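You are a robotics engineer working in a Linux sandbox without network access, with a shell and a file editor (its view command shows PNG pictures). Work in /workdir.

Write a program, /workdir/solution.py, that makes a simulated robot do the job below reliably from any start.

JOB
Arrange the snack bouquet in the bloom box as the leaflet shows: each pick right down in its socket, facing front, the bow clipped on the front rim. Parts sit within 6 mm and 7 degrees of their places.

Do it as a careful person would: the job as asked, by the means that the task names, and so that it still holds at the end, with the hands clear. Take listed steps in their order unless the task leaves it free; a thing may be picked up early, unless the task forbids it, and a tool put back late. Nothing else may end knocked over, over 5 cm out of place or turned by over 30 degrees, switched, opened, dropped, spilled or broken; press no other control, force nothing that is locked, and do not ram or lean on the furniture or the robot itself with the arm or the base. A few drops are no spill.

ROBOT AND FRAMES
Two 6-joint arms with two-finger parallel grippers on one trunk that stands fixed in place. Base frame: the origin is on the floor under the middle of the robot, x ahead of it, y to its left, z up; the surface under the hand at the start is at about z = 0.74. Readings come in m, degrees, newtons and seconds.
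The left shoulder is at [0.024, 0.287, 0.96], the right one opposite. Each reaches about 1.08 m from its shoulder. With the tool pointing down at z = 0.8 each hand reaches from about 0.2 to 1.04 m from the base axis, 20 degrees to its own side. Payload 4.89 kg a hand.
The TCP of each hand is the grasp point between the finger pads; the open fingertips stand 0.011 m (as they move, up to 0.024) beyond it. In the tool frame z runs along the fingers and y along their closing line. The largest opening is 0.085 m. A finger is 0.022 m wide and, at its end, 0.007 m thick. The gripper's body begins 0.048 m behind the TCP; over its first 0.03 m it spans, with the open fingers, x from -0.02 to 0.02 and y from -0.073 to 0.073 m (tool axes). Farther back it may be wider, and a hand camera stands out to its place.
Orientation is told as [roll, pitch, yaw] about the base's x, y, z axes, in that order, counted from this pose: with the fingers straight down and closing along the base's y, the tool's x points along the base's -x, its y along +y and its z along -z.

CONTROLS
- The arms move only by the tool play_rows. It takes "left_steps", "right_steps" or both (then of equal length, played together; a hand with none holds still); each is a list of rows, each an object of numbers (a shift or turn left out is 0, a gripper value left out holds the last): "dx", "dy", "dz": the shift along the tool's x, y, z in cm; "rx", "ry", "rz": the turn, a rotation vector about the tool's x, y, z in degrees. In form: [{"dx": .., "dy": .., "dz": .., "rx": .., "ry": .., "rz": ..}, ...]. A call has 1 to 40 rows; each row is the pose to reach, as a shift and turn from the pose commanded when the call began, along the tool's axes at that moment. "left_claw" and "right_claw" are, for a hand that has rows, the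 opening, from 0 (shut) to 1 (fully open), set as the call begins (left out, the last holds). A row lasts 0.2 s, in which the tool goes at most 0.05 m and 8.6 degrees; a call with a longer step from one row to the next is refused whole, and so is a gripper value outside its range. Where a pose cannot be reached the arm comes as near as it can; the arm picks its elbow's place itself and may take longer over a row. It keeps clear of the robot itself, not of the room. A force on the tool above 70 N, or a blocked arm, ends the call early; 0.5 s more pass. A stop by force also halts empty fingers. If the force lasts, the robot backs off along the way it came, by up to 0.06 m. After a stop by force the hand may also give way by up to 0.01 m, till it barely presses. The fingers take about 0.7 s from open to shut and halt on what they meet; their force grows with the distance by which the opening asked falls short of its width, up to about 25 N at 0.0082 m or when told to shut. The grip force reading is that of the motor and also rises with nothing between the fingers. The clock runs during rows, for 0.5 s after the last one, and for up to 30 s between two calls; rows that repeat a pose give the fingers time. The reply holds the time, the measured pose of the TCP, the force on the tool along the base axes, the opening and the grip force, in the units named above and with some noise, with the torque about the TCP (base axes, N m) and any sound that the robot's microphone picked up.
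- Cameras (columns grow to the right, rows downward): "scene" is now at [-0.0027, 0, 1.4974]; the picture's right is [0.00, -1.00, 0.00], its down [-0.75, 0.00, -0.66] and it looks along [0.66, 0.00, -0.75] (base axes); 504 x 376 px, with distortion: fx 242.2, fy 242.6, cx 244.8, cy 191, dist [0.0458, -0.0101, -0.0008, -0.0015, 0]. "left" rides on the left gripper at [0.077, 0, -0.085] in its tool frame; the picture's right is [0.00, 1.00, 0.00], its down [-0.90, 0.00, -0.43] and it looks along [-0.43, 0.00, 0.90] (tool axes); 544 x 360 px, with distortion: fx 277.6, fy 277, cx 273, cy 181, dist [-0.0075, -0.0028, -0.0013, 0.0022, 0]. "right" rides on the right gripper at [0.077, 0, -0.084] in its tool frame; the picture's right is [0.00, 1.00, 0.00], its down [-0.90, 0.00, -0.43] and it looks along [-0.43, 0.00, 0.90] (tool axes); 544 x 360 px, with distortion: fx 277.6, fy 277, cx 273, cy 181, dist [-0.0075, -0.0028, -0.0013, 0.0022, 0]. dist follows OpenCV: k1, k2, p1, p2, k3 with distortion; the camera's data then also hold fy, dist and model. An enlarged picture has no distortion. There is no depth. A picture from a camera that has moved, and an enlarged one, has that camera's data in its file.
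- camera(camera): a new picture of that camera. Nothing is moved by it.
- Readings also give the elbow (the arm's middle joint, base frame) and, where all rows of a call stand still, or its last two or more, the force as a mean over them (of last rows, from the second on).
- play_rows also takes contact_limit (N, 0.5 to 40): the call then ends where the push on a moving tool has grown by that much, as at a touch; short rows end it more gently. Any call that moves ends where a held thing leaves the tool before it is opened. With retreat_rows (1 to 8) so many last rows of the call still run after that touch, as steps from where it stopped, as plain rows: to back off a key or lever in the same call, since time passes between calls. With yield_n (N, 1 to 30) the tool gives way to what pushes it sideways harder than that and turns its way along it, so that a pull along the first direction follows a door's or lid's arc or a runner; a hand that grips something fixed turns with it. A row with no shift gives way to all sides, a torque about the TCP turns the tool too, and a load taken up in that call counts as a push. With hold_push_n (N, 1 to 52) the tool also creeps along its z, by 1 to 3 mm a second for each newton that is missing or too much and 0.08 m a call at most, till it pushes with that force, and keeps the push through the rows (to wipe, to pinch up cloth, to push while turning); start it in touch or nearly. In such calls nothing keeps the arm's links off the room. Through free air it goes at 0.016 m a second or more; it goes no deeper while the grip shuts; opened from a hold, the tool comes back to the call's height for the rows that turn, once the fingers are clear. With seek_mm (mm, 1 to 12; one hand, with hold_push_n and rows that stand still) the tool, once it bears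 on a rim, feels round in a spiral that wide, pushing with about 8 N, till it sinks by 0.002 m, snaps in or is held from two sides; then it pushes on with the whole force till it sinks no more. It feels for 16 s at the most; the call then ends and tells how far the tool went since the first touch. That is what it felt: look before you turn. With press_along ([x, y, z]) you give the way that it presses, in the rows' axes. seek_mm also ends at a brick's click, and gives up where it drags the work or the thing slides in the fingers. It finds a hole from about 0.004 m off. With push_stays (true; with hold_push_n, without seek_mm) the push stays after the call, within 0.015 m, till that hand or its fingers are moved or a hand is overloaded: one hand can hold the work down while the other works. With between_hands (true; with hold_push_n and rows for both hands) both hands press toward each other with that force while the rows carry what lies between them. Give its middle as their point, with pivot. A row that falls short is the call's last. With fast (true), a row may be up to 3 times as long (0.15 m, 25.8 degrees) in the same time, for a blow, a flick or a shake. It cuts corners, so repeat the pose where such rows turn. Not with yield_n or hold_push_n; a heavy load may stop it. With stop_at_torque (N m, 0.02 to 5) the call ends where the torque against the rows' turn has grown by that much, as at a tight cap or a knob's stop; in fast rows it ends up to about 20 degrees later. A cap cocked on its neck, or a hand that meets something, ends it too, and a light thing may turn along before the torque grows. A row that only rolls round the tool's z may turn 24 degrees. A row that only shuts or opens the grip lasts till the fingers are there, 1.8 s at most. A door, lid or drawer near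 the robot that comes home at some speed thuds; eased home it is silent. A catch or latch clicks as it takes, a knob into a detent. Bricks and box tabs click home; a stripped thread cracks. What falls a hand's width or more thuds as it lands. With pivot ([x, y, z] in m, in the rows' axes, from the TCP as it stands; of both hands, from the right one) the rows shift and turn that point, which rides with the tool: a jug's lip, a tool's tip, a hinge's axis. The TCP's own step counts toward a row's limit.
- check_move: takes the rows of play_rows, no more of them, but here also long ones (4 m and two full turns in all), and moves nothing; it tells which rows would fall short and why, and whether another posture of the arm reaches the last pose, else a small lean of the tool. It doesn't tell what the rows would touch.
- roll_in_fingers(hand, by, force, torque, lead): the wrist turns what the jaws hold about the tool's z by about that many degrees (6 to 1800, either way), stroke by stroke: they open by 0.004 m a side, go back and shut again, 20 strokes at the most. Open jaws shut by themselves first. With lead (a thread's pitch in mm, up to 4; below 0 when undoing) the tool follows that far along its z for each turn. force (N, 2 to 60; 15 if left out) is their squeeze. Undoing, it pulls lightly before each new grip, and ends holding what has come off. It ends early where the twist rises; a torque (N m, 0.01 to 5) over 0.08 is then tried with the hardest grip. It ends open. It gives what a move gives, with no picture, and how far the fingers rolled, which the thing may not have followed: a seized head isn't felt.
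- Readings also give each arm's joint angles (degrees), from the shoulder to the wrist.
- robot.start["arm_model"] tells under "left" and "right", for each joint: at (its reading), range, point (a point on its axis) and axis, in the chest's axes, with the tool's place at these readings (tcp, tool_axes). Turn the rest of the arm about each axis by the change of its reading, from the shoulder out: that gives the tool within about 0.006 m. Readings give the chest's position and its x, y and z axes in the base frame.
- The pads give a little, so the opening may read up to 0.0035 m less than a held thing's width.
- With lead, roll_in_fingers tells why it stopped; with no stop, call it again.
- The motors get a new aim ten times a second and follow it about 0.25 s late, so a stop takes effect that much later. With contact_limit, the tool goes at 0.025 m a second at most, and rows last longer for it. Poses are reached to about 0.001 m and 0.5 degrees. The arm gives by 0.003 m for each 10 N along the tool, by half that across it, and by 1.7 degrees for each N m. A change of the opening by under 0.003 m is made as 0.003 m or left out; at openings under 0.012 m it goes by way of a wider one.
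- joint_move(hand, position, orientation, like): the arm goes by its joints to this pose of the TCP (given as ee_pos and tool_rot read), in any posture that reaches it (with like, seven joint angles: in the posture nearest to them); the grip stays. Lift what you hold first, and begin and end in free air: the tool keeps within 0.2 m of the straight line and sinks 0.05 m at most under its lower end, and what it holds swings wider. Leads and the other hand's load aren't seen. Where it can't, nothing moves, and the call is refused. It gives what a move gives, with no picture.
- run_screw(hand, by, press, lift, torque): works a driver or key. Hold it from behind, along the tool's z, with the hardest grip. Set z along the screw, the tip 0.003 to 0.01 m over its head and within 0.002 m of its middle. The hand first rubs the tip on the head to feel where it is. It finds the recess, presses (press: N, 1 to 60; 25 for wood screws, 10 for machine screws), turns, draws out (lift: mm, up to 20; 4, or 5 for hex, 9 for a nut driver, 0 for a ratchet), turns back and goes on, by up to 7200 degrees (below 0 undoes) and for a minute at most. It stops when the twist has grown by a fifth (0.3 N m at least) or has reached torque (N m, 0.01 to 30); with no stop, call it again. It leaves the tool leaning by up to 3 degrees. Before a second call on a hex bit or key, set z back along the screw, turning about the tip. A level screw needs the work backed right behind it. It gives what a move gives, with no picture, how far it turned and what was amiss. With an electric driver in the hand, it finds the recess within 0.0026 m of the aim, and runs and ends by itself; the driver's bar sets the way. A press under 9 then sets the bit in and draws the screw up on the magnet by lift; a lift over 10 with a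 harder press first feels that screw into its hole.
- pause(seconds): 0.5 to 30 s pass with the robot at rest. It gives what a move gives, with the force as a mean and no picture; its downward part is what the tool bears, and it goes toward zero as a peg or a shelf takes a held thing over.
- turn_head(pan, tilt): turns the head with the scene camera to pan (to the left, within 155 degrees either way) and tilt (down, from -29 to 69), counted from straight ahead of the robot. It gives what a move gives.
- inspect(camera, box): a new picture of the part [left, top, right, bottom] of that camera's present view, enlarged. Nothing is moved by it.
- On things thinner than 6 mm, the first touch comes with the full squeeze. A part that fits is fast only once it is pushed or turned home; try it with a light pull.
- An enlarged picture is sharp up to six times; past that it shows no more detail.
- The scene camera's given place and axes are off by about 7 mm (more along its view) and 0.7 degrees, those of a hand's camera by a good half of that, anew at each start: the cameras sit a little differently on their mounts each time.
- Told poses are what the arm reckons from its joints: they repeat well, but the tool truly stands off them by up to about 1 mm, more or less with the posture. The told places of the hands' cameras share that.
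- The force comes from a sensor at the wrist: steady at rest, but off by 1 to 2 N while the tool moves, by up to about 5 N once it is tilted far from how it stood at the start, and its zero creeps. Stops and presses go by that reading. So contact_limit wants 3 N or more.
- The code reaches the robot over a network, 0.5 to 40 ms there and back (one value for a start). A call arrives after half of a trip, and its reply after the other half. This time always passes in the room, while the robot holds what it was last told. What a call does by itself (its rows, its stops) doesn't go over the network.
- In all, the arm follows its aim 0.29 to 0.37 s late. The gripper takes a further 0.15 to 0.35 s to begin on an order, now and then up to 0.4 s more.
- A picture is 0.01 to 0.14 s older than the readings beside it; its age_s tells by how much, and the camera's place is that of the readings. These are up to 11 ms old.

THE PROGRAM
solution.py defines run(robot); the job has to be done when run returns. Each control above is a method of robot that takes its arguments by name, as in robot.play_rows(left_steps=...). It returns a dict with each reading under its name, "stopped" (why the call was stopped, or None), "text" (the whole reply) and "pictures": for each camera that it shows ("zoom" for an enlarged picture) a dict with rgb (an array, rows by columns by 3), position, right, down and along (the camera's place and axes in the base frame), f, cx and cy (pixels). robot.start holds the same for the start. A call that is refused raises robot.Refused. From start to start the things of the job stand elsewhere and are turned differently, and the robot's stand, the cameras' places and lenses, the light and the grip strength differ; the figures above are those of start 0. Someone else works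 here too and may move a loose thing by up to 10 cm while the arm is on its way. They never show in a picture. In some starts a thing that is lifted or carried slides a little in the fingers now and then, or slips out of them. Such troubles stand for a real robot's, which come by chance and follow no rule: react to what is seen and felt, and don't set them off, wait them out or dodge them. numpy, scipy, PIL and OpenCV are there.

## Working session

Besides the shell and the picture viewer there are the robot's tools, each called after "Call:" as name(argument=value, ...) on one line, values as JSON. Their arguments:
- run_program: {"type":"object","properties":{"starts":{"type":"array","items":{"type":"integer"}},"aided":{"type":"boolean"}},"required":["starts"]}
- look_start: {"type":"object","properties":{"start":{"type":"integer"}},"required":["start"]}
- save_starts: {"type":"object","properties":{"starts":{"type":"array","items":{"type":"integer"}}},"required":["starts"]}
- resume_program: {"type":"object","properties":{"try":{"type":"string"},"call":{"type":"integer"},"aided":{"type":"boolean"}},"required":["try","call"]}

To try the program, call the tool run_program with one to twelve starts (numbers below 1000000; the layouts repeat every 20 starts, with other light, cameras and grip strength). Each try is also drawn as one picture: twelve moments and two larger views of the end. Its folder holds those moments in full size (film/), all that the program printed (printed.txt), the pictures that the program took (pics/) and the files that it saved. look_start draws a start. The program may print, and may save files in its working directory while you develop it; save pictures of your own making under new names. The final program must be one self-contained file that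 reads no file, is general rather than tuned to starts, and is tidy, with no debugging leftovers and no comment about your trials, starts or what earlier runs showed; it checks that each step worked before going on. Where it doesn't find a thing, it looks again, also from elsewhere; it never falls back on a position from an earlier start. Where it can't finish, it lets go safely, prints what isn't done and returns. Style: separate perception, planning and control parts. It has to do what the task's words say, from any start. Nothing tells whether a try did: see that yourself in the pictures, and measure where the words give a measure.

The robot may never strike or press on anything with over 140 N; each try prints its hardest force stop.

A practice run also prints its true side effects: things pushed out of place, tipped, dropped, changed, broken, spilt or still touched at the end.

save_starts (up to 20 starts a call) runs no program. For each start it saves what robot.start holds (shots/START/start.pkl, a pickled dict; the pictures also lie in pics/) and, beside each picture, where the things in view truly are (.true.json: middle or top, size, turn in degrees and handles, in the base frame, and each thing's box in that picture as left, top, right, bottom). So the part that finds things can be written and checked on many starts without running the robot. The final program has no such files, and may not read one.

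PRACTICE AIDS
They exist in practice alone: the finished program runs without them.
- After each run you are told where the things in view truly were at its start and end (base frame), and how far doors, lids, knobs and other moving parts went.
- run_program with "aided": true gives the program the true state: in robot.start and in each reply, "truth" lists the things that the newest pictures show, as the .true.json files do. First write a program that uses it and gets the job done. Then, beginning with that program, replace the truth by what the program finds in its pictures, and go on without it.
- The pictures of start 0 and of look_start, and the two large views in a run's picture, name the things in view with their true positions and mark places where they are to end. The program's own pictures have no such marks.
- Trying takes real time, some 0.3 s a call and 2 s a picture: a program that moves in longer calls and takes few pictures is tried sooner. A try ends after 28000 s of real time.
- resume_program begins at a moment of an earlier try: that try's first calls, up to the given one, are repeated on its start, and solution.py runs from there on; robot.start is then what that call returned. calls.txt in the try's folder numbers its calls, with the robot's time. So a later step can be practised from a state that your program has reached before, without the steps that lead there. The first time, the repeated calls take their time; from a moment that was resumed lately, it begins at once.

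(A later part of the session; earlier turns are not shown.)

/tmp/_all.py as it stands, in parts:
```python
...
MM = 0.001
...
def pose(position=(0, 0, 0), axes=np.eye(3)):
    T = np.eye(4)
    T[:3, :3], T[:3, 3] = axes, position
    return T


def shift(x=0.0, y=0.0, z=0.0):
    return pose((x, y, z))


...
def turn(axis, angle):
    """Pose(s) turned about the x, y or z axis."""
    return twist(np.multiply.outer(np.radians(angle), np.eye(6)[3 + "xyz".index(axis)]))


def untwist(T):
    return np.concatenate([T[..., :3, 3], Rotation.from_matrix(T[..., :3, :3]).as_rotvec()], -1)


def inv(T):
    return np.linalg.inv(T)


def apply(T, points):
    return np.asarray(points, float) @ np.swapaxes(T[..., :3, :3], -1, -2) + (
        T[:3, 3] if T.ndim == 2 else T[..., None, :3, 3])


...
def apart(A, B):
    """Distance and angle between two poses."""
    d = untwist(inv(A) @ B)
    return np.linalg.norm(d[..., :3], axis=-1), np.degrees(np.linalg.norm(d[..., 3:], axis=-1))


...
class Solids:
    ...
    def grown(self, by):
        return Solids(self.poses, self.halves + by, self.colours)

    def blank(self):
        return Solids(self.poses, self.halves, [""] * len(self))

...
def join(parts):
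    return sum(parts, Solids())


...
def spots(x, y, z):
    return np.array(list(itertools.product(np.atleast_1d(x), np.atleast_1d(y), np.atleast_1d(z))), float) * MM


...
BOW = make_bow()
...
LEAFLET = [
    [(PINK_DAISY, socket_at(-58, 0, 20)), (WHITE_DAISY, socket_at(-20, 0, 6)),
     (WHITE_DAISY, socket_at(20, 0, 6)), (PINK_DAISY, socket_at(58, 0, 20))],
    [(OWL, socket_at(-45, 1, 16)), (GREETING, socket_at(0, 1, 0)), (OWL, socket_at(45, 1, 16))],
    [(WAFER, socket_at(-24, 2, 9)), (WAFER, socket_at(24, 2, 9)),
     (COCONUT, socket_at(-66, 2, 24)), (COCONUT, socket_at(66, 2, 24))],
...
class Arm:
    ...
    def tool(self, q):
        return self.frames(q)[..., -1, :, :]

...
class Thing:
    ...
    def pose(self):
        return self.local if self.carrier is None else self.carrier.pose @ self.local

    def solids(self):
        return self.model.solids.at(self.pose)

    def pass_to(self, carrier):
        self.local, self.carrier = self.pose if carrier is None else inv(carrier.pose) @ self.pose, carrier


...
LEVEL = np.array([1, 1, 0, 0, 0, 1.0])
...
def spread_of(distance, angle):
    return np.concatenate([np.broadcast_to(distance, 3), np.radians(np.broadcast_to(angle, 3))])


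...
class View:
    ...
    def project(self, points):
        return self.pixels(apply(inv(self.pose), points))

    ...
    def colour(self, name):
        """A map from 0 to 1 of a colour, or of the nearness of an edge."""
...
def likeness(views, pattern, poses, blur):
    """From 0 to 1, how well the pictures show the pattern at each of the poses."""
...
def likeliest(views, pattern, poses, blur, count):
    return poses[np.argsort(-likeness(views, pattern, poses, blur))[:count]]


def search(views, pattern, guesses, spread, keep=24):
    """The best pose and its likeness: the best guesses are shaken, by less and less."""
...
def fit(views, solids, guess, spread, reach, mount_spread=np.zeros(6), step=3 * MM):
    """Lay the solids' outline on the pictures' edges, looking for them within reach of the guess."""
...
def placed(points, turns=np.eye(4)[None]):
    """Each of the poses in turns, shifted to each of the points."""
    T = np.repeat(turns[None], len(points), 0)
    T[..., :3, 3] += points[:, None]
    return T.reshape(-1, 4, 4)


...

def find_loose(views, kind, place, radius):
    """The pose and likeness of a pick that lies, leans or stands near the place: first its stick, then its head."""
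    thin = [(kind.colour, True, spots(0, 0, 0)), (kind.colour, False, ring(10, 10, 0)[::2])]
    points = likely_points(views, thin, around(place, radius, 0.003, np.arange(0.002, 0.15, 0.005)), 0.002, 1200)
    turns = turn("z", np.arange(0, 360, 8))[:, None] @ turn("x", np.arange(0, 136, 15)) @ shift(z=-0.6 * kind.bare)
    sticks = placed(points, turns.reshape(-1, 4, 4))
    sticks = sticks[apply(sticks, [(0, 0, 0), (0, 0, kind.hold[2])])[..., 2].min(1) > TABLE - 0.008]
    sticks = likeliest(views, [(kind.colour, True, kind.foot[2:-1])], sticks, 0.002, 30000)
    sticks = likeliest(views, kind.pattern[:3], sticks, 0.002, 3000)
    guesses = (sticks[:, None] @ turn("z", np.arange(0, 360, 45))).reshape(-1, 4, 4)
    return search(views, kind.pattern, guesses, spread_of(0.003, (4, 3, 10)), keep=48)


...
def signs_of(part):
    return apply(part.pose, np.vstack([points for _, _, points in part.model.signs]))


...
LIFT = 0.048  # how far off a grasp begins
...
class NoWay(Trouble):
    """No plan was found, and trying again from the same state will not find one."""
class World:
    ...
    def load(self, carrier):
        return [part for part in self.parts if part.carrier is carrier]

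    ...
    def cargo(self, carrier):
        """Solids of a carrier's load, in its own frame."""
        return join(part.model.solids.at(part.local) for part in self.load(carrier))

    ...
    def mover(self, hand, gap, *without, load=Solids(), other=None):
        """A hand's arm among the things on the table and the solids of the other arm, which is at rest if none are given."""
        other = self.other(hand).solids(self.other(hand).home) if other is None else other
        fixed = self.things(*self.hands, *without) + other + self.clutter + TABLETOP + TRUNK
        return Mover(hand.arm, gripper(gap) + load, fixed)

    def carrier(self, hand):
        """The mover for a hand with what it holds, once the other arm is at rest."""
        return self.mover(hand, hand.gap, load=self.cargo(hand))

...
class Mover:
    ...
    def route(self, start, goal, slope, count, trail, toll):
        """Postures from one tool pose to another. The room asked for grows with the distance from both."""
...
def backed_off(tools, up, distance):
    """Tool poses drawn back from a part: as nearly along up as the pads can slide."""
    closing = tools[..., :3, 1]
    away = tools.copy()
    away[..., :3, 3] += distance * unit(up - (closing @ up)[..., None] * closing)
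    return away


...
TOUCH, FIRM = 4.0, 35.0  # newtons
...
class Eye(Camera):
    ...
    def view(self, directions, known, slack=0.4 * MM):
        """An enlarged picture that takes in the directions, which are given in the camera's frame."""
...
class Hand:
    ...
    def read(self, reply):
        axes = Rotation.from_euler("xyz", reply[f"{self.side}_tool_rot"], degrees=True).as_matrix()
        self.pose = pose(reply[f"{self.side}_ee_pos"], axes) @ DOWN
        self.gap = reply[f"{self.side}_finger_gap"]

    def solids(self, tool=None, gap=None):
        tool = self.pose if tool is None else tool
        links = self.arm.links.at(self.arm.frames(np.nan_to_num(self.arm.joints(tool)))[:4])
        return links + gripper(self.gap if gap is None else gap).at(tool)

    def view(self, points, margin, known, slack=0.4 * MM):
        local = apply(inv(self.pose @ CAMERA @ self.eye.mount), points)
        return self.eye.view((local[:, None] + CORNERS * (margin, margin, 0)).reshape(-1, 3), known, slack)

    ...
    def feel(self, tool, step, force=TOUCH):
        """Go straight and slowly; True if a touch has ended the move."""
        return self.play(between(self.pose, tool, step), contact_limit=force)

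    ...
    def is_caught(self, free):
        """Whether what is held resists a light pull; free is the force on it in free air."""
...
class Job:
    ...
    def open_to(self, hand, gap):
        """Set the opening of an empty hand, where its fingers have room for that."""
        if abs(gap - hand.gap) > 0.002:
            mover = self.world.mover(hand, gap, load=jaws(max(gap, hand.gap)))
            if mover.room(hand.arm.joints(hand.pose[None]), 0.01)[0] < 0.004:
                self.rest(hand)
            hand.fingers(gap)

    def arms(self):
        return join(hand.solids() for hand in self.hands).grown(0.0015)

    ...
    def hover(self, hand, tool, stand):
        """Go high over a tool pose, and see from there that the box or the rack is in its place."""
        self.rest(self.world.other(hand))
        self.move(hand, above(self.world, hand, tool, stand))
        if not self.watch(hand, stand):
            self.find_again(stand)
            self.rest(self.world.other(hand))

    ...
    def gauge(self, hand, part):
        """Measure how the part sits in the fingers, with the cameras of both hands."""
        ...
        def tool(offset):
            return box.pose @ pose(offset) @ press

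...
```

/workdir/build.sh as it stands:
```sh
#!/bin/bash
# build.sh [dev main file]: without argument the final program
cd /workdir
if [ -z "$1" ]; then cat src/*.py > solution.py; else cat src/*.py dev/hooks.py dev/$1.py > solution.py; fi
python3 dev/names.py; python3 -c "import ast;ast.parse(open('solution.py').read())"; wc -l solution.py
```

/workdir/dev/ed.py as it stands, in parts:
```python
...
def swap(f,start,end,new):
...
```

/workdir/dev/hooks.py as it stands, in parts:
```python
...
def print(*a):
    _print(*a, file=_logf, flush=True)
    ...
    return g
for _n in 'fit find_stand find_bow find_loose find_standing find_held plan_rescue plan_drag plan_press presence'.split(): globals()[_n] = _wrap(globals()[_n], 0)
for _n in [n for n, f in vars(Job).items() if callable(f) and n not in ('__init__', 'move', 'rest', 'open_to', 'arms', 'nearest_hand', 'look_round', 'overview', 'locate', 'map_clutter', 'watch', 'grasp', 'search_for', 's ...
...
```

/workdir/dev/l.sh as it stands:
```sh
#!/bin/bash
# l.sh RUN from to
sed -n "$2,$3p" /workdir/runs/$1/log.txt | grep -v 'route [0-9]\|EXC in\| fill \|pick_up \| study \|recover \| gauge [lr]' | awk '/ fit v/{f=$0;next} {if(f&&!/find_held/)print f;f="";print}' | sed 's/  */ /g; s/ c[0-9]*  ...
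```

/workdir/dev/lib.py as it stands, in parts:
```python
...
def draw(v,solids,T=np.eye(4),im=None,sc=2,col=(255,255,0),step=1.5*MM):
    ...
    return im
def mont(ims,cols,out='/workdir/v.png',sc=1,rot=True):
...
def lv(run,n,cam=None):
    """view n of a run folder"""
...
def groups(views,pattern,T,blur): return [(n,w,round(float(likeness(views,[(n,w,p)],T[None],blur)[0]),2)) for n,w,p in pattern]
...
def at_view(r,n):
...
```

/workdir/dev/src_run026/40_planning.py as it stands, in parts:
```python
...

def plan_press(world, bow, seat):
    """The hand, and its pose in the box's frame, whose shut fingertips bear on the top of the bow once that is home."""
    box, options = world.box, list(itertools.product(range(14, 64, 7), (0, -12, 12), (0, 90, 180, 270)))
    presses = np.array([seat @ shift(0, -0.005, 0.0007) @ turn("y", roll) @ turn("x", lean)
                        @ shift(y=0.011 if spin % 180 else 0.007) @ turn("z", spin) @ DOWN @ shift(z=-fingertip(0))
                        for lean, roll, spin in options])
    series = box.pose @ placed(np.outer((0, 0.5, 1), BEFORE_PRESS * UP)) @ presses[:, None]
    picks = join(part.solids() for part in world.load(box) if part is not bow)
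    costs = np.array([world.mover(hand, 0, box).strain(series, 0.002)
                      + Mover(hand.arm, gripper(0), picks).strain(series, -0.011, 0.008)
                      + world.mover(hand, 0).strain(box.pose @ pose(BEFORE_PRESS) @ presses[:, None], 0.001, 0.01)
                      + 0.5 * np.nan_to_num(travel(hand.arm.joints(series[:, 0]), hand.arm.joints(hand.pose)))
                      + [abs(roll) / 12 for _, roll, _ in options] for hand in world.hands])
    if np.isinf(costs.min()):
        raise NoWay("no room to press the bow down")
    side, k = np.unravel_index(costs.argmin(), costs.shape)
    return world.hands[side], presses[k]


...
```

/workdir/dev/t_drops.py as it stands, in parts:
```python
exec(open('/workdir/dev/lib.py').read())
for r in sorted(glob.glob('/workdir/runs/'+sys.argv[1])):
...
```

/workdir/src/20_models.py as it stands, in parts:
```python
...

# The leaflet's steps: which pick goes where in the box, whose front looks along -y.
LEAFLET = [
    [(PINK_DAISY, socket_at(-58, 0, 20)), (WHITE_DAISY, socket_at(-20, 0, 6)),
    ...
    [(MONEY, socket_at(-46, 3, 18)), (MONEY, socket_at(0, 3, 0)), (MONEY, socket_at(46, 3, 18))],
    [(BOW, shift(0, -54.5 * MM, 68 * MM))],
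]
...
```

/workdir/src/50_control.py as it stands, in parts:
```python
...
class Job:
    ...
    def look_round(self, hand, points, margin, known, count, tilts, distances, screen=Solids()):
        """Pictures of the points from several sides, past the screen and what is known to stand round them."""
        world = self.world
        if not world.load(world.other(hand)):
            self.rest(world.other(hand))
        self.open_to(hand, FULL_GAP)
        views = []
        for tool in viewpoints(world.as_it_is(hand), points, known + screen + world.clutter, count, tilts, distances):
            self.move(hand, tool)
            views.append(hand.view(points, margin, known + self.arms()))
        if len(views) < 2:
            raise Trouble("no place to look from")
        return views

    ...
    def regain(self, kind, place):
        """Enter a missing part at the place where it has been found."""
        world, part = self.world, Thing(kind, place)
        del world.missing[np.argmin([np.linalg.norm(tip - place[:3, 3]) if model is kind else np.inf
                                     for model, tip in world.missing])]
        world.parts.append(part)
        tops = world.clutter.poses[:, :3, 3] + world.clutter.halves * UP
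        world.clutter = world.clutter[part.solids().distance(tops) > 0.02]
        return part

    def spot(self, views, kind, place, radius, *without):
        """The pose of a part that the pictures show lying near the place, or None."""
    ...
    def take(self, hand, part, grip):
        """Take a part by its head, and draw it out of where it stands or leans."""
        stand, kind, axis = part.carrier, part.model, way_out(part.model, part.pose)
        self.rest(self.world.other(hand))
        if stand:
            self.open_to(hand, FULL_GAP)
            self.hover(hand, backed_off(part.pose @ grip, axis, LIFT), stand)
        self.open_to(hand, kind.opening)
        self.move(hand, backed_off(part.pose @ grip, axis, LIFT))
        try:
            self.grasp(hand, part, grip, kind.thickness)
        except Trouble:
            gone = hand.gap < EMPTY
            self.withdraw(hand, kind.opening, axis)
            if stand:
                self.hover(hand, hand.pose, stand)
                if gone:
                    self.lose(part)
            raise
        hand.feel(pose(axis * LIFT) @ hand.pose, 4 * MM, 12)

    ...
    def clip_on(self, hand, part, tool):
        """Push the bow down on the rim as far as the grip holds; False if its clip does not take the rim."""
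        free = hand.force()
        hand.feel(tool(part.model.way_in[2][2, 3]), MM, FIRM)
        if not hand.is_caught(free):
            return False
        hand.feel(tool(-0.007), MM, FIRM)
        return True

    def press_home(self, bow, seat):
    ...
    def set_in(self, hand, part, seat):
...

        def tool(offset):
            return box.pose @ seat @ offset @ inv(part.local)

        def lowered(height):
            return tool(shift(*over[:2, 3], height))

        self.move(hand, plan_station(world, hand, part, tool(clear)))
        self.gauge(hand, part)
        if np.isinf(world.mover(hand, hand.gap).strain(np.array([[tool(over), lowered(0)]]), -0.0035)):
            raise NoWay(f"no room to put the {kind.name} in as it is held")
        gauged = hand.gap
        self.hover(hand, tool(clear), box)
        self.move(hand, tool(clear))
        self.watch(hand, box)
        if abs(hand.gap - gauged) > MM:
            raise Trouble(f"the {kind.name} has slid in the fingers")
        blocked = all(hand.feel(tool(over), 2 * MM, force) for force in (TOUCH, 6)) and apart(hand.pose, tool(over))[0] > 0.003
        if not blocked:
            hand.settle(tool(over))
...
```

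View /workdir/v.png

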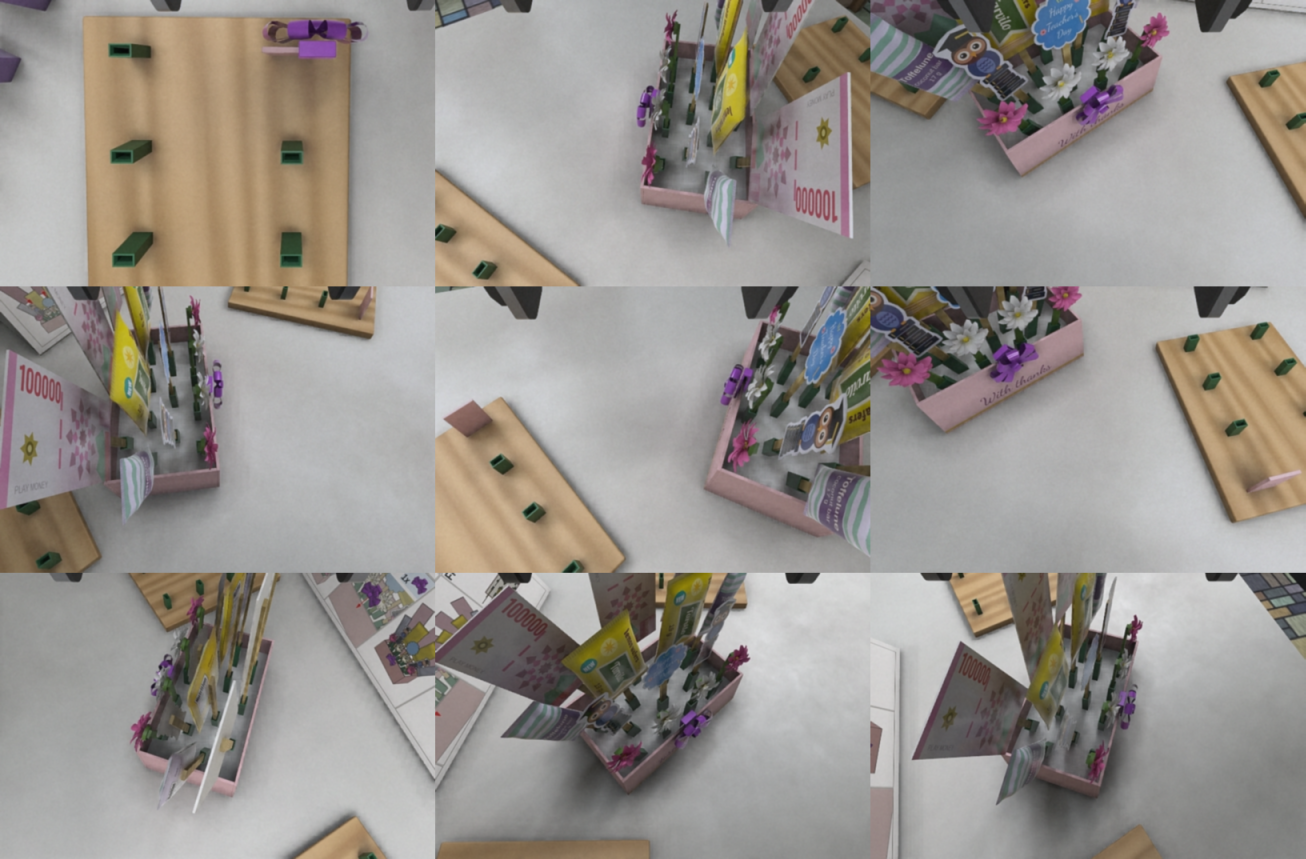

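```bash
cd /workdir && cat > /tmp/e.py <<'EOF'
import sys;sys.path.insert(0,'/workdir/dev');from ed import *
sub(P,'''def find_loose(views, kind, place, radius):''','''def find_clipped(views, seat, slides, heights=(0,), rolls=(0,)):
    """The pose and likeness of the bow on its post or on the box's rim, where it may be so many mm and degrees off its seat."""
    poses = seat @ placed(spots(slides, 0, heights), turn("y", rolls))
    scores = likeness(views, BOW.pattern[:6], poses, 0.8 * MM)
    return poses[scores.argmax()], scores.max()


def find_loose(views, kind, place, radius):''')
sub(H,"find_stand find_bow","find_stand find_clipped find_bow")
EOF
python3 /tmp/e.py; cat > dev/t_clip.py <<'EOF'
exec(open('/workdir/dev/lib.py').read())
def true_in(v,seat):
    t=[t for t in v.raw['truth'] or [] if 'bow' in t['name']]
    return (apply(inv(seat),np.array(t[0]['centre']))*1000).round(1).tolist()+[t[0].get('tilt')] if t else None
def rel(seat,T): d=untwist(inv(seat)@T); return [round(d[0]*1000,1),round(d[2]*1000,1),round(np.degrees(d[4]))]
if 'post' in sys.argv:
  for r in sorted(glob.glob('/workdir/runs/02[456]*')):
    L=open(r+'/log.txt').read()
    for m in re.finditer(r'take \w+ bow\n(?:.*route.*\n)*.*fit v(\d+)-',L):
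        v,W=at_view(r,int(m[1]));b=[p for p in W.parts if p.model is BOW][0]
        if b.carrier not in W.racks: continue
        f=fit([v],b.carrier.model.solids+W.cargo(b.carrier).grown(.002).blank(),b.carrier.pose,spread_of(0.003,1)*LEVEL,.002);b.carrier.local=f.pose
        T,s=find_clipped([v],b.pose,np.arange(-20,20.1,.5))
        print(r[-11:],m[1],rel(b.pose,T),round(s,2),true_in(v,b.pose))
else:
  seat=LEAFLET[-1][0][1]
  for r,ns in [('026_start51',range(205,255,3)),('026_start28',range(163,186,3)),('026_start51',[195]),('026_start28',[153])]:
    for n in ns:
        vs=[lv(r,k) for k in range(n,n+3)];_,W=at_view(r,n);S=W.box.pose@seat;t=time.time()
        T,s=find_clipped(vs,S,np.arange(-30,31,1.5),np.arange(0,19,1.5),np.arange(-45,46,5))
        print(r,n,rel(S,T),round(s,2),true_in(vs[0],S),(apply(inv(S)@T,np.array([0,-.0052,-.013]))*1000).round(1),round(time.time()-t,1),[x[2] for x in groups(vs,BOW.pattern,T,.0008)])
EOF
python3 dev/t_clip.py post; python3 dev/t_clip.py
```

```text
/024_start0 26 [np.float64(-0.5), np.float64(0.0), 0] 0.11 [-1.4, -6.2, -14.5, 1]
/024_start1 26 [np.float64(0.0), np.float64(0.0), 0] 0.36 [-0.2, -6.1, -14.5, 1]
024_start11 26 [np.float64(-1.0), np.float64(0.0), 0] 0.12 [-0.5, -5.6, -14.5, 1]
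/024_start2 26 [np.float64(0.0), np.float64(0.0), 0] 0.23 [-0.6, -5.6, -14.5, 1]
024_start20 26 [np.float64(-0.5), np.float64(0.0), 0] 0.11 [-0.7, -6.0, -14.5, 1]
/024_start3 26 [np.float64(0.0), np.float64(0.0), 0] 0.37 [0.5, -5.9, -14.5, 1]
024_start34 26 [np.float64(0.0), np.float64(0.0), 0] 0.37 [0.6, -6.4, -14.5, 1]
024_start36 26 [np.float64(0.0), np.float64(0.0), 0] 0.36 [-0.4, -5.4, -14.5, 1]
/024_start5 26 [np.float64(0.0), np.float64(0.0), 0] 0.29 [-0.4, -5.9, -14.5, 1]
/024_start7 26 [np.float64(-0.0), np.float64(0.0), 0] 0.38 [0.7, -6.0, -14.5, 1]
/024_start8 26 [np.float64(0.0), np.float64(0.0), 0] 0.37 [0.9, -5.4, -14.5, 1]
/024_start9 26 [np.float64(0.0), np.float64(0.0), 0] 0.35 [0.0, -5.6, -14.5, 1]
025_start10 205 [np.float64(0.5), np.float64(0.0), 0] 0.48 [1.3, -6.8, -14.5, 2]
025_start12 154 [np.float64(0.5), np.float64(0.0), 0] 0.46 [0.9, -6.0, -14.5, 2]
025_start13 158 [np.float64(0.5), np.float64(0.0), 0] 0.52 [0.9, -5.8, -14.5, 2]
025_start17 182 [np.float64(0.5), np.float64(0.0), 0] 0.51 [0.3, -6.1, -14.5, 2]
025_start19 158 [np.float64(0.5), np.float64(0.0), 0] 0.51 [0.9, -5.9, -14.5, 2]
/025_start2 246 [np.float64(-0.0), np.float64(0.0), 0] 0.18 [-0.5, -6.1, -14.5, 2]
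/025_start4 243 [np.float64(0.5), np.float64(0.0), 0] 0.49 [0.7, -5.6, -14.5, 2]
/025_start6 187 [np.float64(0.0), np.float64(0.0), 0] 0.51 [0.9, -5.8, -14.5, 2]
026_start24 236 [np.float64(0.5), np.float64(0.0), 0] 0.54 [0.2, -6.3, -14.5, 1]
026_start28 157 [np.float64(1.0), np.float64(0.0), 0] 0.53 [0.7, -5.4, -14.5, 2]
026_start33 149 [np.float64(0.5), np.float64(0.0), 0] 0.53 [1.2, -5.6, -14.5, 2]
026_start40 268 [np.float64(0.5), np.float64(0.0), 0] 0.02 [0.5, -5.7, -14.5, 2]
026_start43 249 [np.float64(0.5), np.float64(0.0), 0] 0.5 [-0.1, -6.6, -14.5, 2]
026_start47 176 [np.float64(-0.0), np.float64(0.0), 0] 0.52 [-0.1, -5.4, -14.5, 2]
026_start49 174 [np.float64(0.5), np.float64(0.0), 0] 0.53 [0.5, -6.1, -14.5, 2]
026_start51 199 [np.float64(-13.0), np.float64(0.0), 0] 0.02 [-11.9, -6.2, -14.5, 2]
026_start54 177 [np.float64(0.5), np.float64(0.0), 0] 0.54 [0.9, -5.9, -14.5, 2]
026_start56 208 [np.float64(1.0), np.float64(0.0), 0] 0.51 [1.0, -7.4, -14.5, 2]
026_start51 205 [np.float64(-7.5), np.float64(13.5), -45] 0.07 [3.5, 3.4, -1.0, 29] [ 1.7 -5.2  4.3] 0.1 [0.19, 0.84, 0.73, 0.92, 0.78, 0.8, 0.93]
026_start51 208 [np.float64(4.5), np.float64(0.0), 45] 0.0 [3.5, 3.4, -1.0, 29] [-4.7 -5.2 -9.2] 0.1 [0.14, 0.43, 0.46, 0.84, 0.81, 0.05, 0.18]
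026_start51 211 [np.float64(-3.0), np.float64(18.0), -10] 0.07 [3.5, 3.4, -1.0, 29] [-0.7 -5.2  5.2] 0.1 [0.21, 0.74, 0.75, 0.96, 0.78, 0.76, 0.93]
026_start51 214 [np.float64(12.0), np.float64(12.0), 45] 0.08 [3.5, 3.4, -1.0, 29] [ 2.8 -5.2  2.8] 0.1 [0.37, 0.71, 0.79, 0.81, 0.8, 0.62, 0.72]
026_start51 217 [np.float64(15.0), np.float64(0.0), 35] 0.03 [3.5, 3.4, -1.0, 29] [  7.5  -5.2 -10.6] 0.1 [0.23, 0.74, 0.69, 0.86, 0.75, 0.4, 0.71]
026_start51 220 [np.float64(15.0), np.float64(18.0), 35] 0.02 [3.5, 3.4, -1.0, 29] [ 7.5 -5.2  7.4] 0.1 [0.22, 0.62, 0.72, 0.9, 0.88, 0.27, 0.5]
026_start51 223 [np.float64(6.0), np.float64(18.0), 25] 0.07 [3.5, 3.4, -1.0, 29] [ 0.5 -5.2  6.2] 0.1 [0.39, 0.73, 0.78, 0.8, 0.76, 0.55, 0.71]
026_start51 226 [np.float64(-7.5), np.float64(13.5), -45] 0.07 [3.5, 3.4, -1.0, 29] [ 1.7 -5.2  4.3] 0.1 [0.19, 0.84, 0.74, 0.92, 0.78, 0.8, 0.93]
026_start51 229 [np.float64(10.5), np.float64(0.0), -20] 0.01 [3.5, 3.4, -1.0, 29] [ 14.9  -5.2 -12.2] 0.1 [0.21, 0.61, 0.43, 0.92, 0.79, 0.26, 0.68]
026_start51 232 [np.float64(16.5), np.float64(13.5), 45] 0.08 [3.5, 3.4, -1.0, 29] [ 7.3 -5.2  4.3] 0.1 [0.36, 0.66, 0.79, 0.79, 0.85, 0.62, 0.74]
026_start51 235 [np.float64(12.0), np.float64(15.0), 45] 0.04 [3.5, 3.4, -1.0, 29] [ 2.8 -5.2  5.8] 0.1 [0.29, 0.63, 0.71, 0.78, 0.87, 0.41, 0.52]
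026_start51 238 [np.float64(3.0), np.float64(0.0), 40] 0.0 [3.5, 3.4, -1.0, 29] [ -5.4  -5.2 -10. ] 0.1 [0.14, 0.43, 0.44, 0.84, 0.8, 0.05, 0.18]
026_start51 241 [np.float64(-4.5), np.float64(18.0), -25] 0.07 [3.5, 3.4, -1.0, 29] [ 1.  -5.2  6.2] 0.1 [0.24, 0.7, 0.72, 0.96, 0.8, 0.74, 0.93]
026_start51 244 [np.float64(15.0), np.float64(13.5), 40] 0.08 [3.5, 3.4, -1.0, 29] [ 6.6 -5.2  3.5] 0.1 [0.36, 0.67, 0.8, 0.8, 0.83, 0.62, 0.74]
026_start51 247 [np.float64(15.0), np.float64(13.5), 40] 0.08 [3.5, 3.4, -1.0, 29] [ 6.6 -5.2  3.5] 0.1 [0.36, 0.67, 0.81, 0.82, 0.83, 0.62, 0.74]
026_start51 250 [np.float64(16.5), np.float64(16.5), 35] 0.04 [3.5, 3.4, -1.0, 29] [ 9.  -5.2  5.9] 0.1 [0.28, 0.54, 0.82, 0.85, 0.83, 0.45, 0.64]
026_start51 253 [np.float64(-6.0), np.float64(18.0), -45] 0.0 [3.5, 3.4, -1.0, 29] [ 3.2 -5.2  8.8] 0.1 [0.12, 0.31, 0.26, 0.94, 0.88, 0.25, 0.68]
026_start28 163 [np.float64(-4.5), np.float64(15.0), 0] 0.04 [-1.1, -3.9, 0.0, 2] [-4.5 -5.2  2. ] 0.1 [0.43, 0.57, 0.62, 0.89, 0.83, 0.36, 0.46]
026_start28 166 [np.float64(-0.0), np.float64(13.5), 5] 0.16 [-1.1, -3.9, 0.0, 2] [-1.1 -5.2  0.5] 0.1 [0.6, 0.74, 0.75, 0.8, 0.69, 0.88, 0.96]
026_start28 169 [np.float64(-0.0), np.float64(16.5), 5] 0.18 [-1.1, -3.9, 0.0, 2] [-1.1 -5.2  3.5] 0.1 [0.69, 0.72, 0.78, 0.84, 0.75, 0.75, 0.97]
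026_start28 172 [np.float64(-4.5), np.float64(18.0), 0] 0.14 [-1.1, -3.9, 0.0, 2] [-4.5 -5.2  5. ] 0.1 [0.64, 0.66, 0.76, 0.8, 0.76, 0.71, 0.97]
026_start28 175 [np.float64(4.5), np.float64(18.0), 30] 0.11 [-1.1, -3.9, 0.0, 2] [-2.  -5.2  6.7] 0.1 [0.65, 0.59, 0.72, 0.74, 0.76, 0.73, 0.96]
026_start28 178 [np.float64(-4.5), np.float64(18.0), 0] 0.14 [-1.1, -3.9, 0.0, 2] [-4.5 -5.2  5. ] 0.1 [0.64, 0.66, 0.75, 0.82, 0.76, 0.69, 0.97]
026_start28 181 [np.float64(-1.5), np.float64(16.5), 0] 0.18 [-1.1, -3.9, 0.0, 2] [-1.5 -5.2  3.5] 0.1 [0.74, 0.74, 0.72, 0.83, 0.83, 0.66, 0.96]
026_start28 184 [np.float64(-1.5), np.float64(18.0), 0] 0.2 [-1.1, -3.9, 0.0, 2] [-1.5 -5.2  5. ] 0.1 [0.69, 0.73, 0.78, 0.97, 0.81, 0.64, 0.79]
026_start51 195 [np.float64(30.0), np.float64(0.0), -45] 0.0 [119.2, -240.0, -22.0, 2] [39.2 -5.2 -9.2] 0.1 [0.04, 0.04, 0.04, 0.97, 0.97, 0.05, 0.79]
026_start28 153 [np.float64(-24.0), np.float64(15.0), 45] 0.0 [249.2, 132.3, -22.0, 2] [-33.2  -5.2   5.8] 0.1 [0.04, 0.04, 0.04, 0.97, 0.97, 0.04, 0.54]
```

```bash
cd /workdir && cat > /tmp/a.py <<'EOF'
exec(open('/workdir/dev/lib.py').read())
def true_in(v,seat):
    t=[t for t in v.raw['truth'] or [] if 'bow' in t['name']]
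    return (apply(inv(seat),np.array(t[0]['centre']))*1000).round(1).tolist()+[t[0].get('tilt')] if t else None
seat=LEAFLET[-1][0][1];ims=[]
for r,ns in [('026_start51',(205,211,214,217,223,229,232)),('026_start28',range(163,186,3)),('026_start51',[195]),('026_start28',[153])]:
    for n in ns:
        vs=[lv(r,k) for k in range(n,n+3)];_,W=at_view(r,n);S=W.box.pose@seat;t=time.time()
        G=S@placed(spots(np.arange(-30,31,3),(0,4,8),np.arange(0,19,3)),turn('y',np.arange(-45,46,9)))
        T,s=search(vs,BOW.pattern,G,spread_of(.002,(4,6,3)))
        d=untwist(inv(S)@T)
        print(r,n,d[:3]*1000,np.degrees(d[3:]).round(),round(s,2),true_in(vs[0],S),(apply(inv(S)@T,np.array([0,-.006,-.0145]))*1000).round(1),[x[2] for x in groups(vs,BOW.pattern,T,.0003)])
        if n in(214,223,181):
            for v in vs:
                a=draw(v,BOW.solids,T,sc=3,step=3*MM);u=(v.project(apply(T,np.array([0,0,-.013])))*3).astype(int);c=lambda a:a[max(u[1]-170,0):u[1]+170,max(u[0]-170,0):u[0]+170]
                ims+=[c(a)]
                if v is vs[1]: ims+=[c(cv2.resize(np.repeat((v.colour('clip')*255).astype(np.uint8)[...,None],3,2),None,fx=3,fy=3))]
mont(ims,4)
EOF
python3 /tmp/a.py
```

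```text
026_start51 205 [-3.48  6.3   9.86] [ -9. -40.  -4.] 0.13 [3.5, 3.4, -1.0, 29] [ 5.  -2.1 -0.3] [0.39, 0.71, 0.84, 0.89, 0.87, 0.78, 0.94]
026_start51 211 [-2.59  9.63 11.16] [ -1. -23.   2.] 0.23 [3.5, 3.4, -1.0, 29] [ 3.3  3.4 -2. ] [0.76, 0.79, 0.69, 0.86, 0.85, 0.83, 0.94]
026_start51 214 [-0.51 10.06  6.46] [-10. -21.  -0.] 0.26 [3.5, 3.4, -1.0, 29] [ 4.5  1.7 -5.8] [0.56, 0.8, 0.79, 0.92, 0.84, 0.85, 0.96]
026_start51 217 [-1.88 10.11 12.23] [ -8. -21.  -1.] 0.3 [3.5, 3.4, -1.0, 29] [ 3.   2.3 -0.4] [0.71, 0.73, 0.82, 0.87, 0.86, 0.8, 0.95]
026_start51 223 [-3.   10.57 12.01] [ -5. -30.  -6.] 0.33 [3.5, 3.4, -1.0, 29] [ 3.3  3.  -0.2] [0.79, 0.78, 0.83, 0.89, 0.84, 0.84, 0.89]
026_start51 229 [-0.04 10.04  9.14] [ -4. -16.  -5.] 0.21 [3.5, 3.4, -1.0, 29] [ 3.3  3.  -4.5] [0.65, 0.67, 0.79, 0.86, 0.8, 0.86, 0.86]
026_start51 232 [-0.5   9.2   8.19] [-12. -12.   1.] 0.32 [3.5, 3.4, -1.0, 29] [ 2.5  0.3 -4.4] [0.59, 0.89, 0.85, 0.94, 0.82, 0.86, 0.96]
026_start28 163 [-5.45  2.77 14.68] [-15. -27.  -2.] 0.09 [-1.1, -3.9, 0.0, 2] [ 0.4 -6.8  3.7] [0.36, 0.59, 0.59, 0.94, 0.93, 0.83, 0.96]
026_start28 166 [-1.1   4.11 15.06] [-2.  2. -2.] 0.3 [-1.1, -3.9, 0.0, 2] [-1.8 -2.3  0.8] [0.77, 0.66, 0.83, 0.75, 0.91, 0.88, 0.96]
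026_start28 169 [-1.85  3.57 14.45] [-4. -1.  4.] 0.45 [-1.1, -3.9, 0.0, 2] [-1.2 -3.4  0.4] [0.79, 0.75, 0.92, 0.89, 0.94, 0.9, 0.97]
026_start28 172 [-1.37  3.47 14.75] [ 0.  2. -2.] 0.41 [-1.1, -3.9, 0.0, 2] [-2.  -2.4  0.2] [0.77, 0.81, 0.91, 0.82, 0.87, 0.91, 0.97]
026_start28 175 [-1.82  3.2  15.43] [ 0.  3. -0.] 0.35 [-1.1, -3.9, 0.0, 2] [-2.5 -2.7  0.9] [0.76, 0.78, 0.89, 0.77, 0.89, 0.87, 0.96]
026_start28 178 [-1.82  3.11 14.83] [-4. -1.  4.] 0.42 [-1.1, -3.9, 0.0, 2] [-1.1 -3.8  0.8] [0.81, 0.77, 0.86, 0.85, 0.94, 0.85, 0.97]
026_start28 181 [-1.88  2.98 14.25] [-3.  4.  3.] 0.48 [-1.1, -3.9, 0.0, 2] [-2.7 -3.8  0.1] [0.83, 0.8, 0.91, 0.88, 0.93, 0.86, 0.97]
026_start28 184 [-1.61  3.11 16.34] [-10.   4.   2.] 0.41 [-1.1, -3.9, 0.0, 2] [-2.3 -5.3  3.1] [0.71, 0.82, 0.8, 0.97, 0.92, 0.85, 0.96]
026_start51 195 [ 25.16  19.85 -10.57] [-26. -23.   5.] 0.0 [119.2, -240.0, -22.0, 2] [ 30.8   8.5 -19.9] [0.04, 0.04, 0.04, 0.97, 0.97, 0.89, 0.96]
026_start28 153 [41.   11.43  8.57] [-34.   2.  -5.] 0.0 [249.2, 132.3, -22.0, 2] [39.7 -1.5 -0.2] [0.04, 0.04, 0.04, 0.97, 0.97, 0.73, 0.95]
```

View /workdir/v.png

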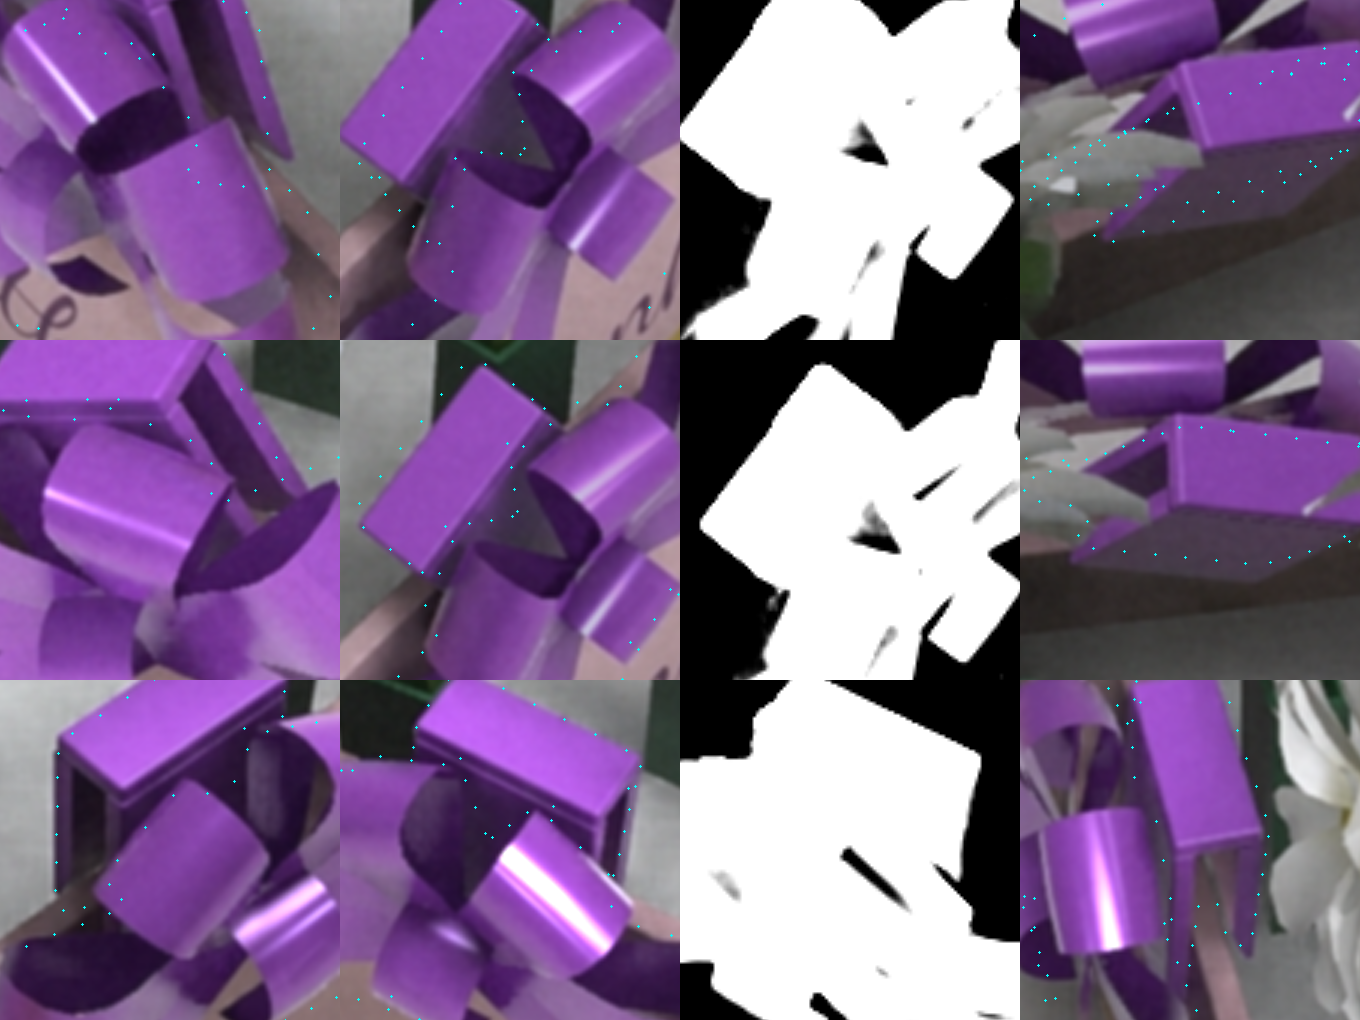

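```bash
cd /workdir && cat > /tmp/a.py <<'EOF'
exec(open('/workdir/dev/lib.py').read())
for r in sorted(glob.glob('/workdir/runs/02[1-6]*')):
    L=open(r+'/log.txt').read().split('\n')
    for i,l in enumerate(L):
        m=re.search(r'find_held v\d+-(\d+) bow -> <',l)
        if m:
            n=int(m[1])+1
            try: d=pickle.load(open(f'{r}/v{n:03d}.pk','rb'))
            except: continue
            b=[t for t in d['world']['things'] if t[0]=='bow' and t[2] in('left','right')]
            if not b: continue
            T=b[0][1];out=next((x for x in L[i:] if 'Trouble:' in x or 'press_home' in x),'')
            g=float(L[i+1].split()[-1]);a=np.degrees(np.arcsin(T[1,1:3]))
            if abs(a).max()>4 or g<56 or 'press' not in out: print(r[-11:],n,'yaw,roll',a.round(0),'gap %.1f'%g,(apply(T,BOW.hold)*1000).round(),out.strip()[-70:])
EOF
python3 /tmp/a.py
```

```text
Traceback (most recent call last):
  File "/tmp/a.py", line 3, in <module>
    L=open(r+'/log.txt').read().split('\n')
      ~~~~^^^^^^^^^^^^^^
FileNotFoundError: [Errno 2] No such file or directory: '/workdir/runs/021_start5/log.txt'
```

```bash
cd /workdir && sed -i 's/02\[1-6\]/02[2-6]/' /tmp/a.py && python3 /tmp/a.py
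```

```text
025_start13 162 yaw,roll [-0.  6.] gap 56.3 [-10.  -1.  21.] 1914 c769   press_home bow
025_start17 196 yaw,roll [6. 5.] gap 56.4 [-10.  -3.  20.] 2082 c863   press_home bow
025_start17 217 yaw,roll [2. 7.] gap 56.4 [-8. -1. 19.] 2331 c956   press_home bow
/025_start2 250 yaw,roll [ -0. -15.] gap 53.6 [11.  1. 20.]  held thing left the tool; the commanded pose is now the measured one.
/025_start4 247 yaw,roll [-1. -3.] gap 56.8 [-11.   7.  18.] Trouble: the bloom box is not where it was.
/025_start4 256 yaw,roll [-3. -3.] gap 56.8 [-11.   2.  19.] Trouble: the bloom box is not where it was.
/025_start4 265 yaw,roll [-4. -3.] gap 56.8 [-11.   1.  19.] Trouble: the bloom box is not where it was.
/025_start4 274 yaw,roll [-5. -3.] gap 56.8 [-11.   1.  20.] Trouble: the bloom box is not where it was.
/025_start4 283 yaw,roll [-5. -3.] gap 56.8 [-10.   1.  20.] Trouble: the bloom box is not where it was.
/025_start4 292 yaw,roll [-6. -4.] gap 56.8 [-11.   1.  20.] Trouble: the bloom box is not where it was.
026_start28 161 yaw,roll [-0. -3.] gap 56.8 [-13.   1.  21.]  held thing left the tool; the commanded pose is now the measured one.
026_start28 190 yaw,roll [2. 9.] gap 55.5 [-10.   1.  19.] Trouble: injected drop.
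026_start28 225 yaw,roll [-2. -1.] gap 56.8 [-12.   0.  20.] Trouble: the bow did not go into its seat.
026_start28 230 yaw,roll [-6. -2.] gap 56.8 [-12.   0.  17.] 2395 c990   press_home bow
026_start47 193 yaw,roll [8. 0.] gap 56.4 [-11.   1.  19.] 2083 c828   press_home bow
026_start51 203 yaw,roll [  1. -29.] gap 53.6 [15.  2. 13.]  held thing left the tool; the commanded pose is now the measured one.
```

```bash
cd /workdir && cat > /tmp/e.py <<'EOF'
import sys;sys.path.insert(0,'/workdir/dev');from ed import *
swap(P,'def find_clipped(','def find_loose(','''def find_on_post(view, guess):
    """The pose of the bow on its post, along which it may have slid."""
    return likeliest([view], BOW.pattern[:5], guess @ placed(spots(np.arange(-18, 18.1, 0.5), 0, 0)), 0.8 * MM, 1)[0]


def find_on_rim(views, seat):
    """The pose and likeness of the bow hanging on the box's rim near its seat, however high or askew."""
    offsets = placed(spots(np.arange(-45, 46, 3), (0, 4, 8), np.arange(0, 19, 3)), turn("y", np.arange(-45, 46, 9)))
    return search(views, BOW.pattern, seat @ offsets, spread_of(0.002, (4, 6, 3)))


''')
sub(H,"find_clipped","find_on_post find_on_rim")
sub(M,'''# The leaflet's steps: which pick goes where in the box, whose front looks along -y.
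''','''# The leaflet's steps: which part goes where in the box, whose front looks along -y.
RIM = shift(0, -54.5 * MM, 68 * MM)
''')
sub(M,"    [(BOW, shift(0, -54.5 * MM, 68 * MM))],","    [(BOW, RIM)],")
sub(C,'''        world = self.world
        alike = join(''','''        world = self.world
        if kind is BOW:
            found, score = find_on_rim(views, world.box.pose @ RIM)
            if score > 0.17:
                return found
        alike = join(''')
sub(C,'''        world.clutter = world.clutter[part.solids().distance(tops) > 0.02]
''','''        world.clutter = world.clutter[part.solids().distance(tops) > 0.02]
        if kind is BOW and straddles_rim(inv(world.box.pose) @ place):
            part.pass_to(world.box)
''')
sub(L,'''def plan_press(world, bow, seat):''','''def straddles_rim(place):
    """Whether the bow, at a place in the box's frame, has only to be pressed down."""
    distance, angle = apart(place @ shift(z=-0.008), RIM)
    across, along = np.abs(place - RIM)[(1, 0), 3]
    return distance < 0.012 and angle < 13 and across < 0.0055 and along < 0.005


def plan_press(world, bow, seat):''')
sub(C,'''            self.hover(hand, backed_off(part.pose @ grip, axis, LIFT), stand)
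        self.open_to(hand, kind.opening)
''','''            self.hover(hand, backed_off(part.pose @ grip, axis, LIFT), stand)
            if kind is BOW:
                part.local = inv(stand.pose) @ find_on_post(hand.view(signs_of(part), 0.06, self.arms()), part.pose)
        self.open_to(hand, kind.opening)
''')
sub(C,'''        hand.feel(tool(part.model.way_in[2][2, 3]), MM, FIRM)
        if not hand.is_caught(free):
            return False
        hand.feel(tool(-0.007), MM, FIRM)
        return True
''','''        hand.feel(tool(part.model.way_in[2][2, 3]), MM, FIRM)
        return hand.is_caught(free)
''')
sub(C,'''        self.gauge(hand, part)
        if np.isinf(world.mover(hand, hand.gap)''','''        self.gauge(hand, part)
        if kind is BOW and abs(part.local[1, 2]) > np.sin(np.radians(11)):
            raise NoWay("the bow sits too much askew in the fingers to be pushed on")
        if np.isinf(world.mover(hand, hand.gap)''')
EOF
python3 /tmp/e.py; ./build.sh main_try; for r in 026_start24 026_start33 026_start43 026_start47; do dev/l.sh $r 1 100000 | grep -A22 "find_held.*bow" | tail -21; echo; done
```

```text
unused zlib
2165 solution.py
 2660 find_held v237-239 bow -> <[546. 140. 839.] -62> 
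 2660 gauge moved [0.3 0.68 0.36] [ 0.52 1.7 -1.52] gap 57.0
 2674 fit v241-241 -> Fit([745.91 77.18 740. ] -85.0 sh 0.93 n 40) 
 2681 force [-1.3 1.6 0. ]
 2687 force [-5.4 -2. 14.1]
 2690 force [-2.8 0.5 5.7]
 2694 force [-2. 1.2 2.4]
 2697 force [1. 1.4 0.2]
 2700 force [ 0.9 1.6 -2.8]
 2711 press_home bow
 2711 plan_press bow -> (right <[ -0. -79. 86.] 180>) 
 2724 closed right 0.0 26.1 [1.1, -0.1, -0.3]
 2730 fit v242-242 -> Fit([745.56 78.72 740. ] -84.5 sh 0.94 n 126) 
 2740 touch, left [ -0.5 -28.45 14.74] F [-1.7, 4.4, 2.8] gap 0.0
 2746 touch, left [ -0.39 -18.3 10.9 ] F [-2.3, 3.4, 6.1] gap 0.0
 2750 audit 
 2776 fit v243-246 -> Fit([745.77 78.16 740. ] -84.2 sh 0.84 n 491) 
 2776 presence v243-246 bow -> 0.873 
 2776 finish 
END [] cpu 131

 1942 find_held v163-165 bow -> <[ 475. -209. 840.] -121> 
 1942 gauge moved [-0.05 -0.49 0.01] [-3.25 -0.65 -1.36] gap 56.7
 1961 fit v167-167 -> Fit([645.11 -98.06 740. ] 106.2 sh 0.95 n 38) 
 1969 force [ 2.7 -0.7 -1.1]
 1975 force [ 1.1 -0.6 8. ]
 1978 force [ 2.5 -0.7 2.2]
 1981 force [ 2.9 -1.2 -2. ]
 1984 force [ 2.7 -1.2 -4. ]
 1994 press_home bow
 1994 plan_press bow -> (right <[ -0. -65. 94.] 180>) 
 1996 closed right 0.0 30.1 [-0.8, 0.7, 0.5]
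 2009 fit v168-168 -> Fit([645.23 -97.7 740. ] 106.8 sh 0.66 n 137) 
 2022 touch, left [ 0.12 -8.98 18.33] F [0.0, 0.1, 4.5] gap 0.0
 2027 audit 
 2056 fit v169-172 -> Fit([644.47 -96.85 740. ] 106.4 sh 0.76 n 636) 
 2056 presence v169-172 bow -> 0.812 
 2056 finish 
END [] cpu 73

 2899 hand_over left bow
 2921 closed right 56.9 31.5 [-1.4, -0.3, 1.7]
--
 2948 find_held v267-269 bow -> <[509. -36. 841.] -60> 
 2948 gauge moved [ 0.08 -1.77 0.71] [ 0.74 1.74 -0.24] gap 56.9
 2963 fit v271-271 -> Fit([667.23 -49.01 740. ] -116.3 sh 0.95 n 39) 
 2970 force [-3.3 3.5 -0.9]
 2976 force [-5.5 1.6 11.1]
 2979 force [-3.6 2.8 3.2]
 2982 force [-2.4 3.4 -0.8]
 2986 force [-2.3 3.3 -3.1]
 2996 press_home bow
 2996 plan_press bow -> (right <[ -0. -79. 86.] 180>) 
 3008 closed right 0.0 25.2 [0.3, 0.5, -0.6]
 3015 fit v272-272 -> Fit([668.05 -49.72 740. ] -116.0 sh 0.83 n 131) 
 3026 touch, left [ -0.59 -21.27 11. ] F [-1.6, 2.0, 0.1] gap 0.0
 3030 audit 
 3055 fit v273-276 -> Fit([667.84 -50.04 740. ] -116.2 sh 0.79 n 582) 
 3055 presence v273-276 bow -> 0.866 
 3055 finish 
END [] cpu 144

 2037 find_held v190-192 bow -> <[473. 176. 841.] -52> 
 2037 gauge moved [-1.42 -1.83 1.34] [ 0.82 -0.04 8. ] gap 56.4
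 2050 fit v194-194 -> Fit([623.03 85.65 740. ] -75.8 sh 0.98 n 42) 
 2057 force [-0.2 0.6 2. ]
 2063 force [-3.5 -2.4 13.8]
 2066 force [-1.7 1.2 7.6]
 2069 force [-0.6 3.1 2.3]
 2072 force [-0.5 -0.1 -0.7]
 2083 press_home bow
 2083 plan_press bow -> (left <[ 4. -79. 86.] 180>) 
 2085 closed left 0.0 35.9 [-0.1, -0.3, -0.2]
 2100 fit v195-195 -> Fit([622.71 85.21 740. ] -76.2 sh 0.79 n 121) 
 2110 touch, left [ -5.76 -23.68 12.83] F [-2.0, 0.7, -0.3] gap 0.0
 2115 touch, left [ -4.01 -18.95 10.55] F [-0.7, -1.7, 3.8] gap 0.0
 2119 audit 
 2142 fit v196-199 -> Fit([628.68 85.37 740. ] -75.6 sh 0.85 n 582) 
 2142 presence v196-199 bow -> 0.866 
 2142 finish 
END [] cpu 88
```

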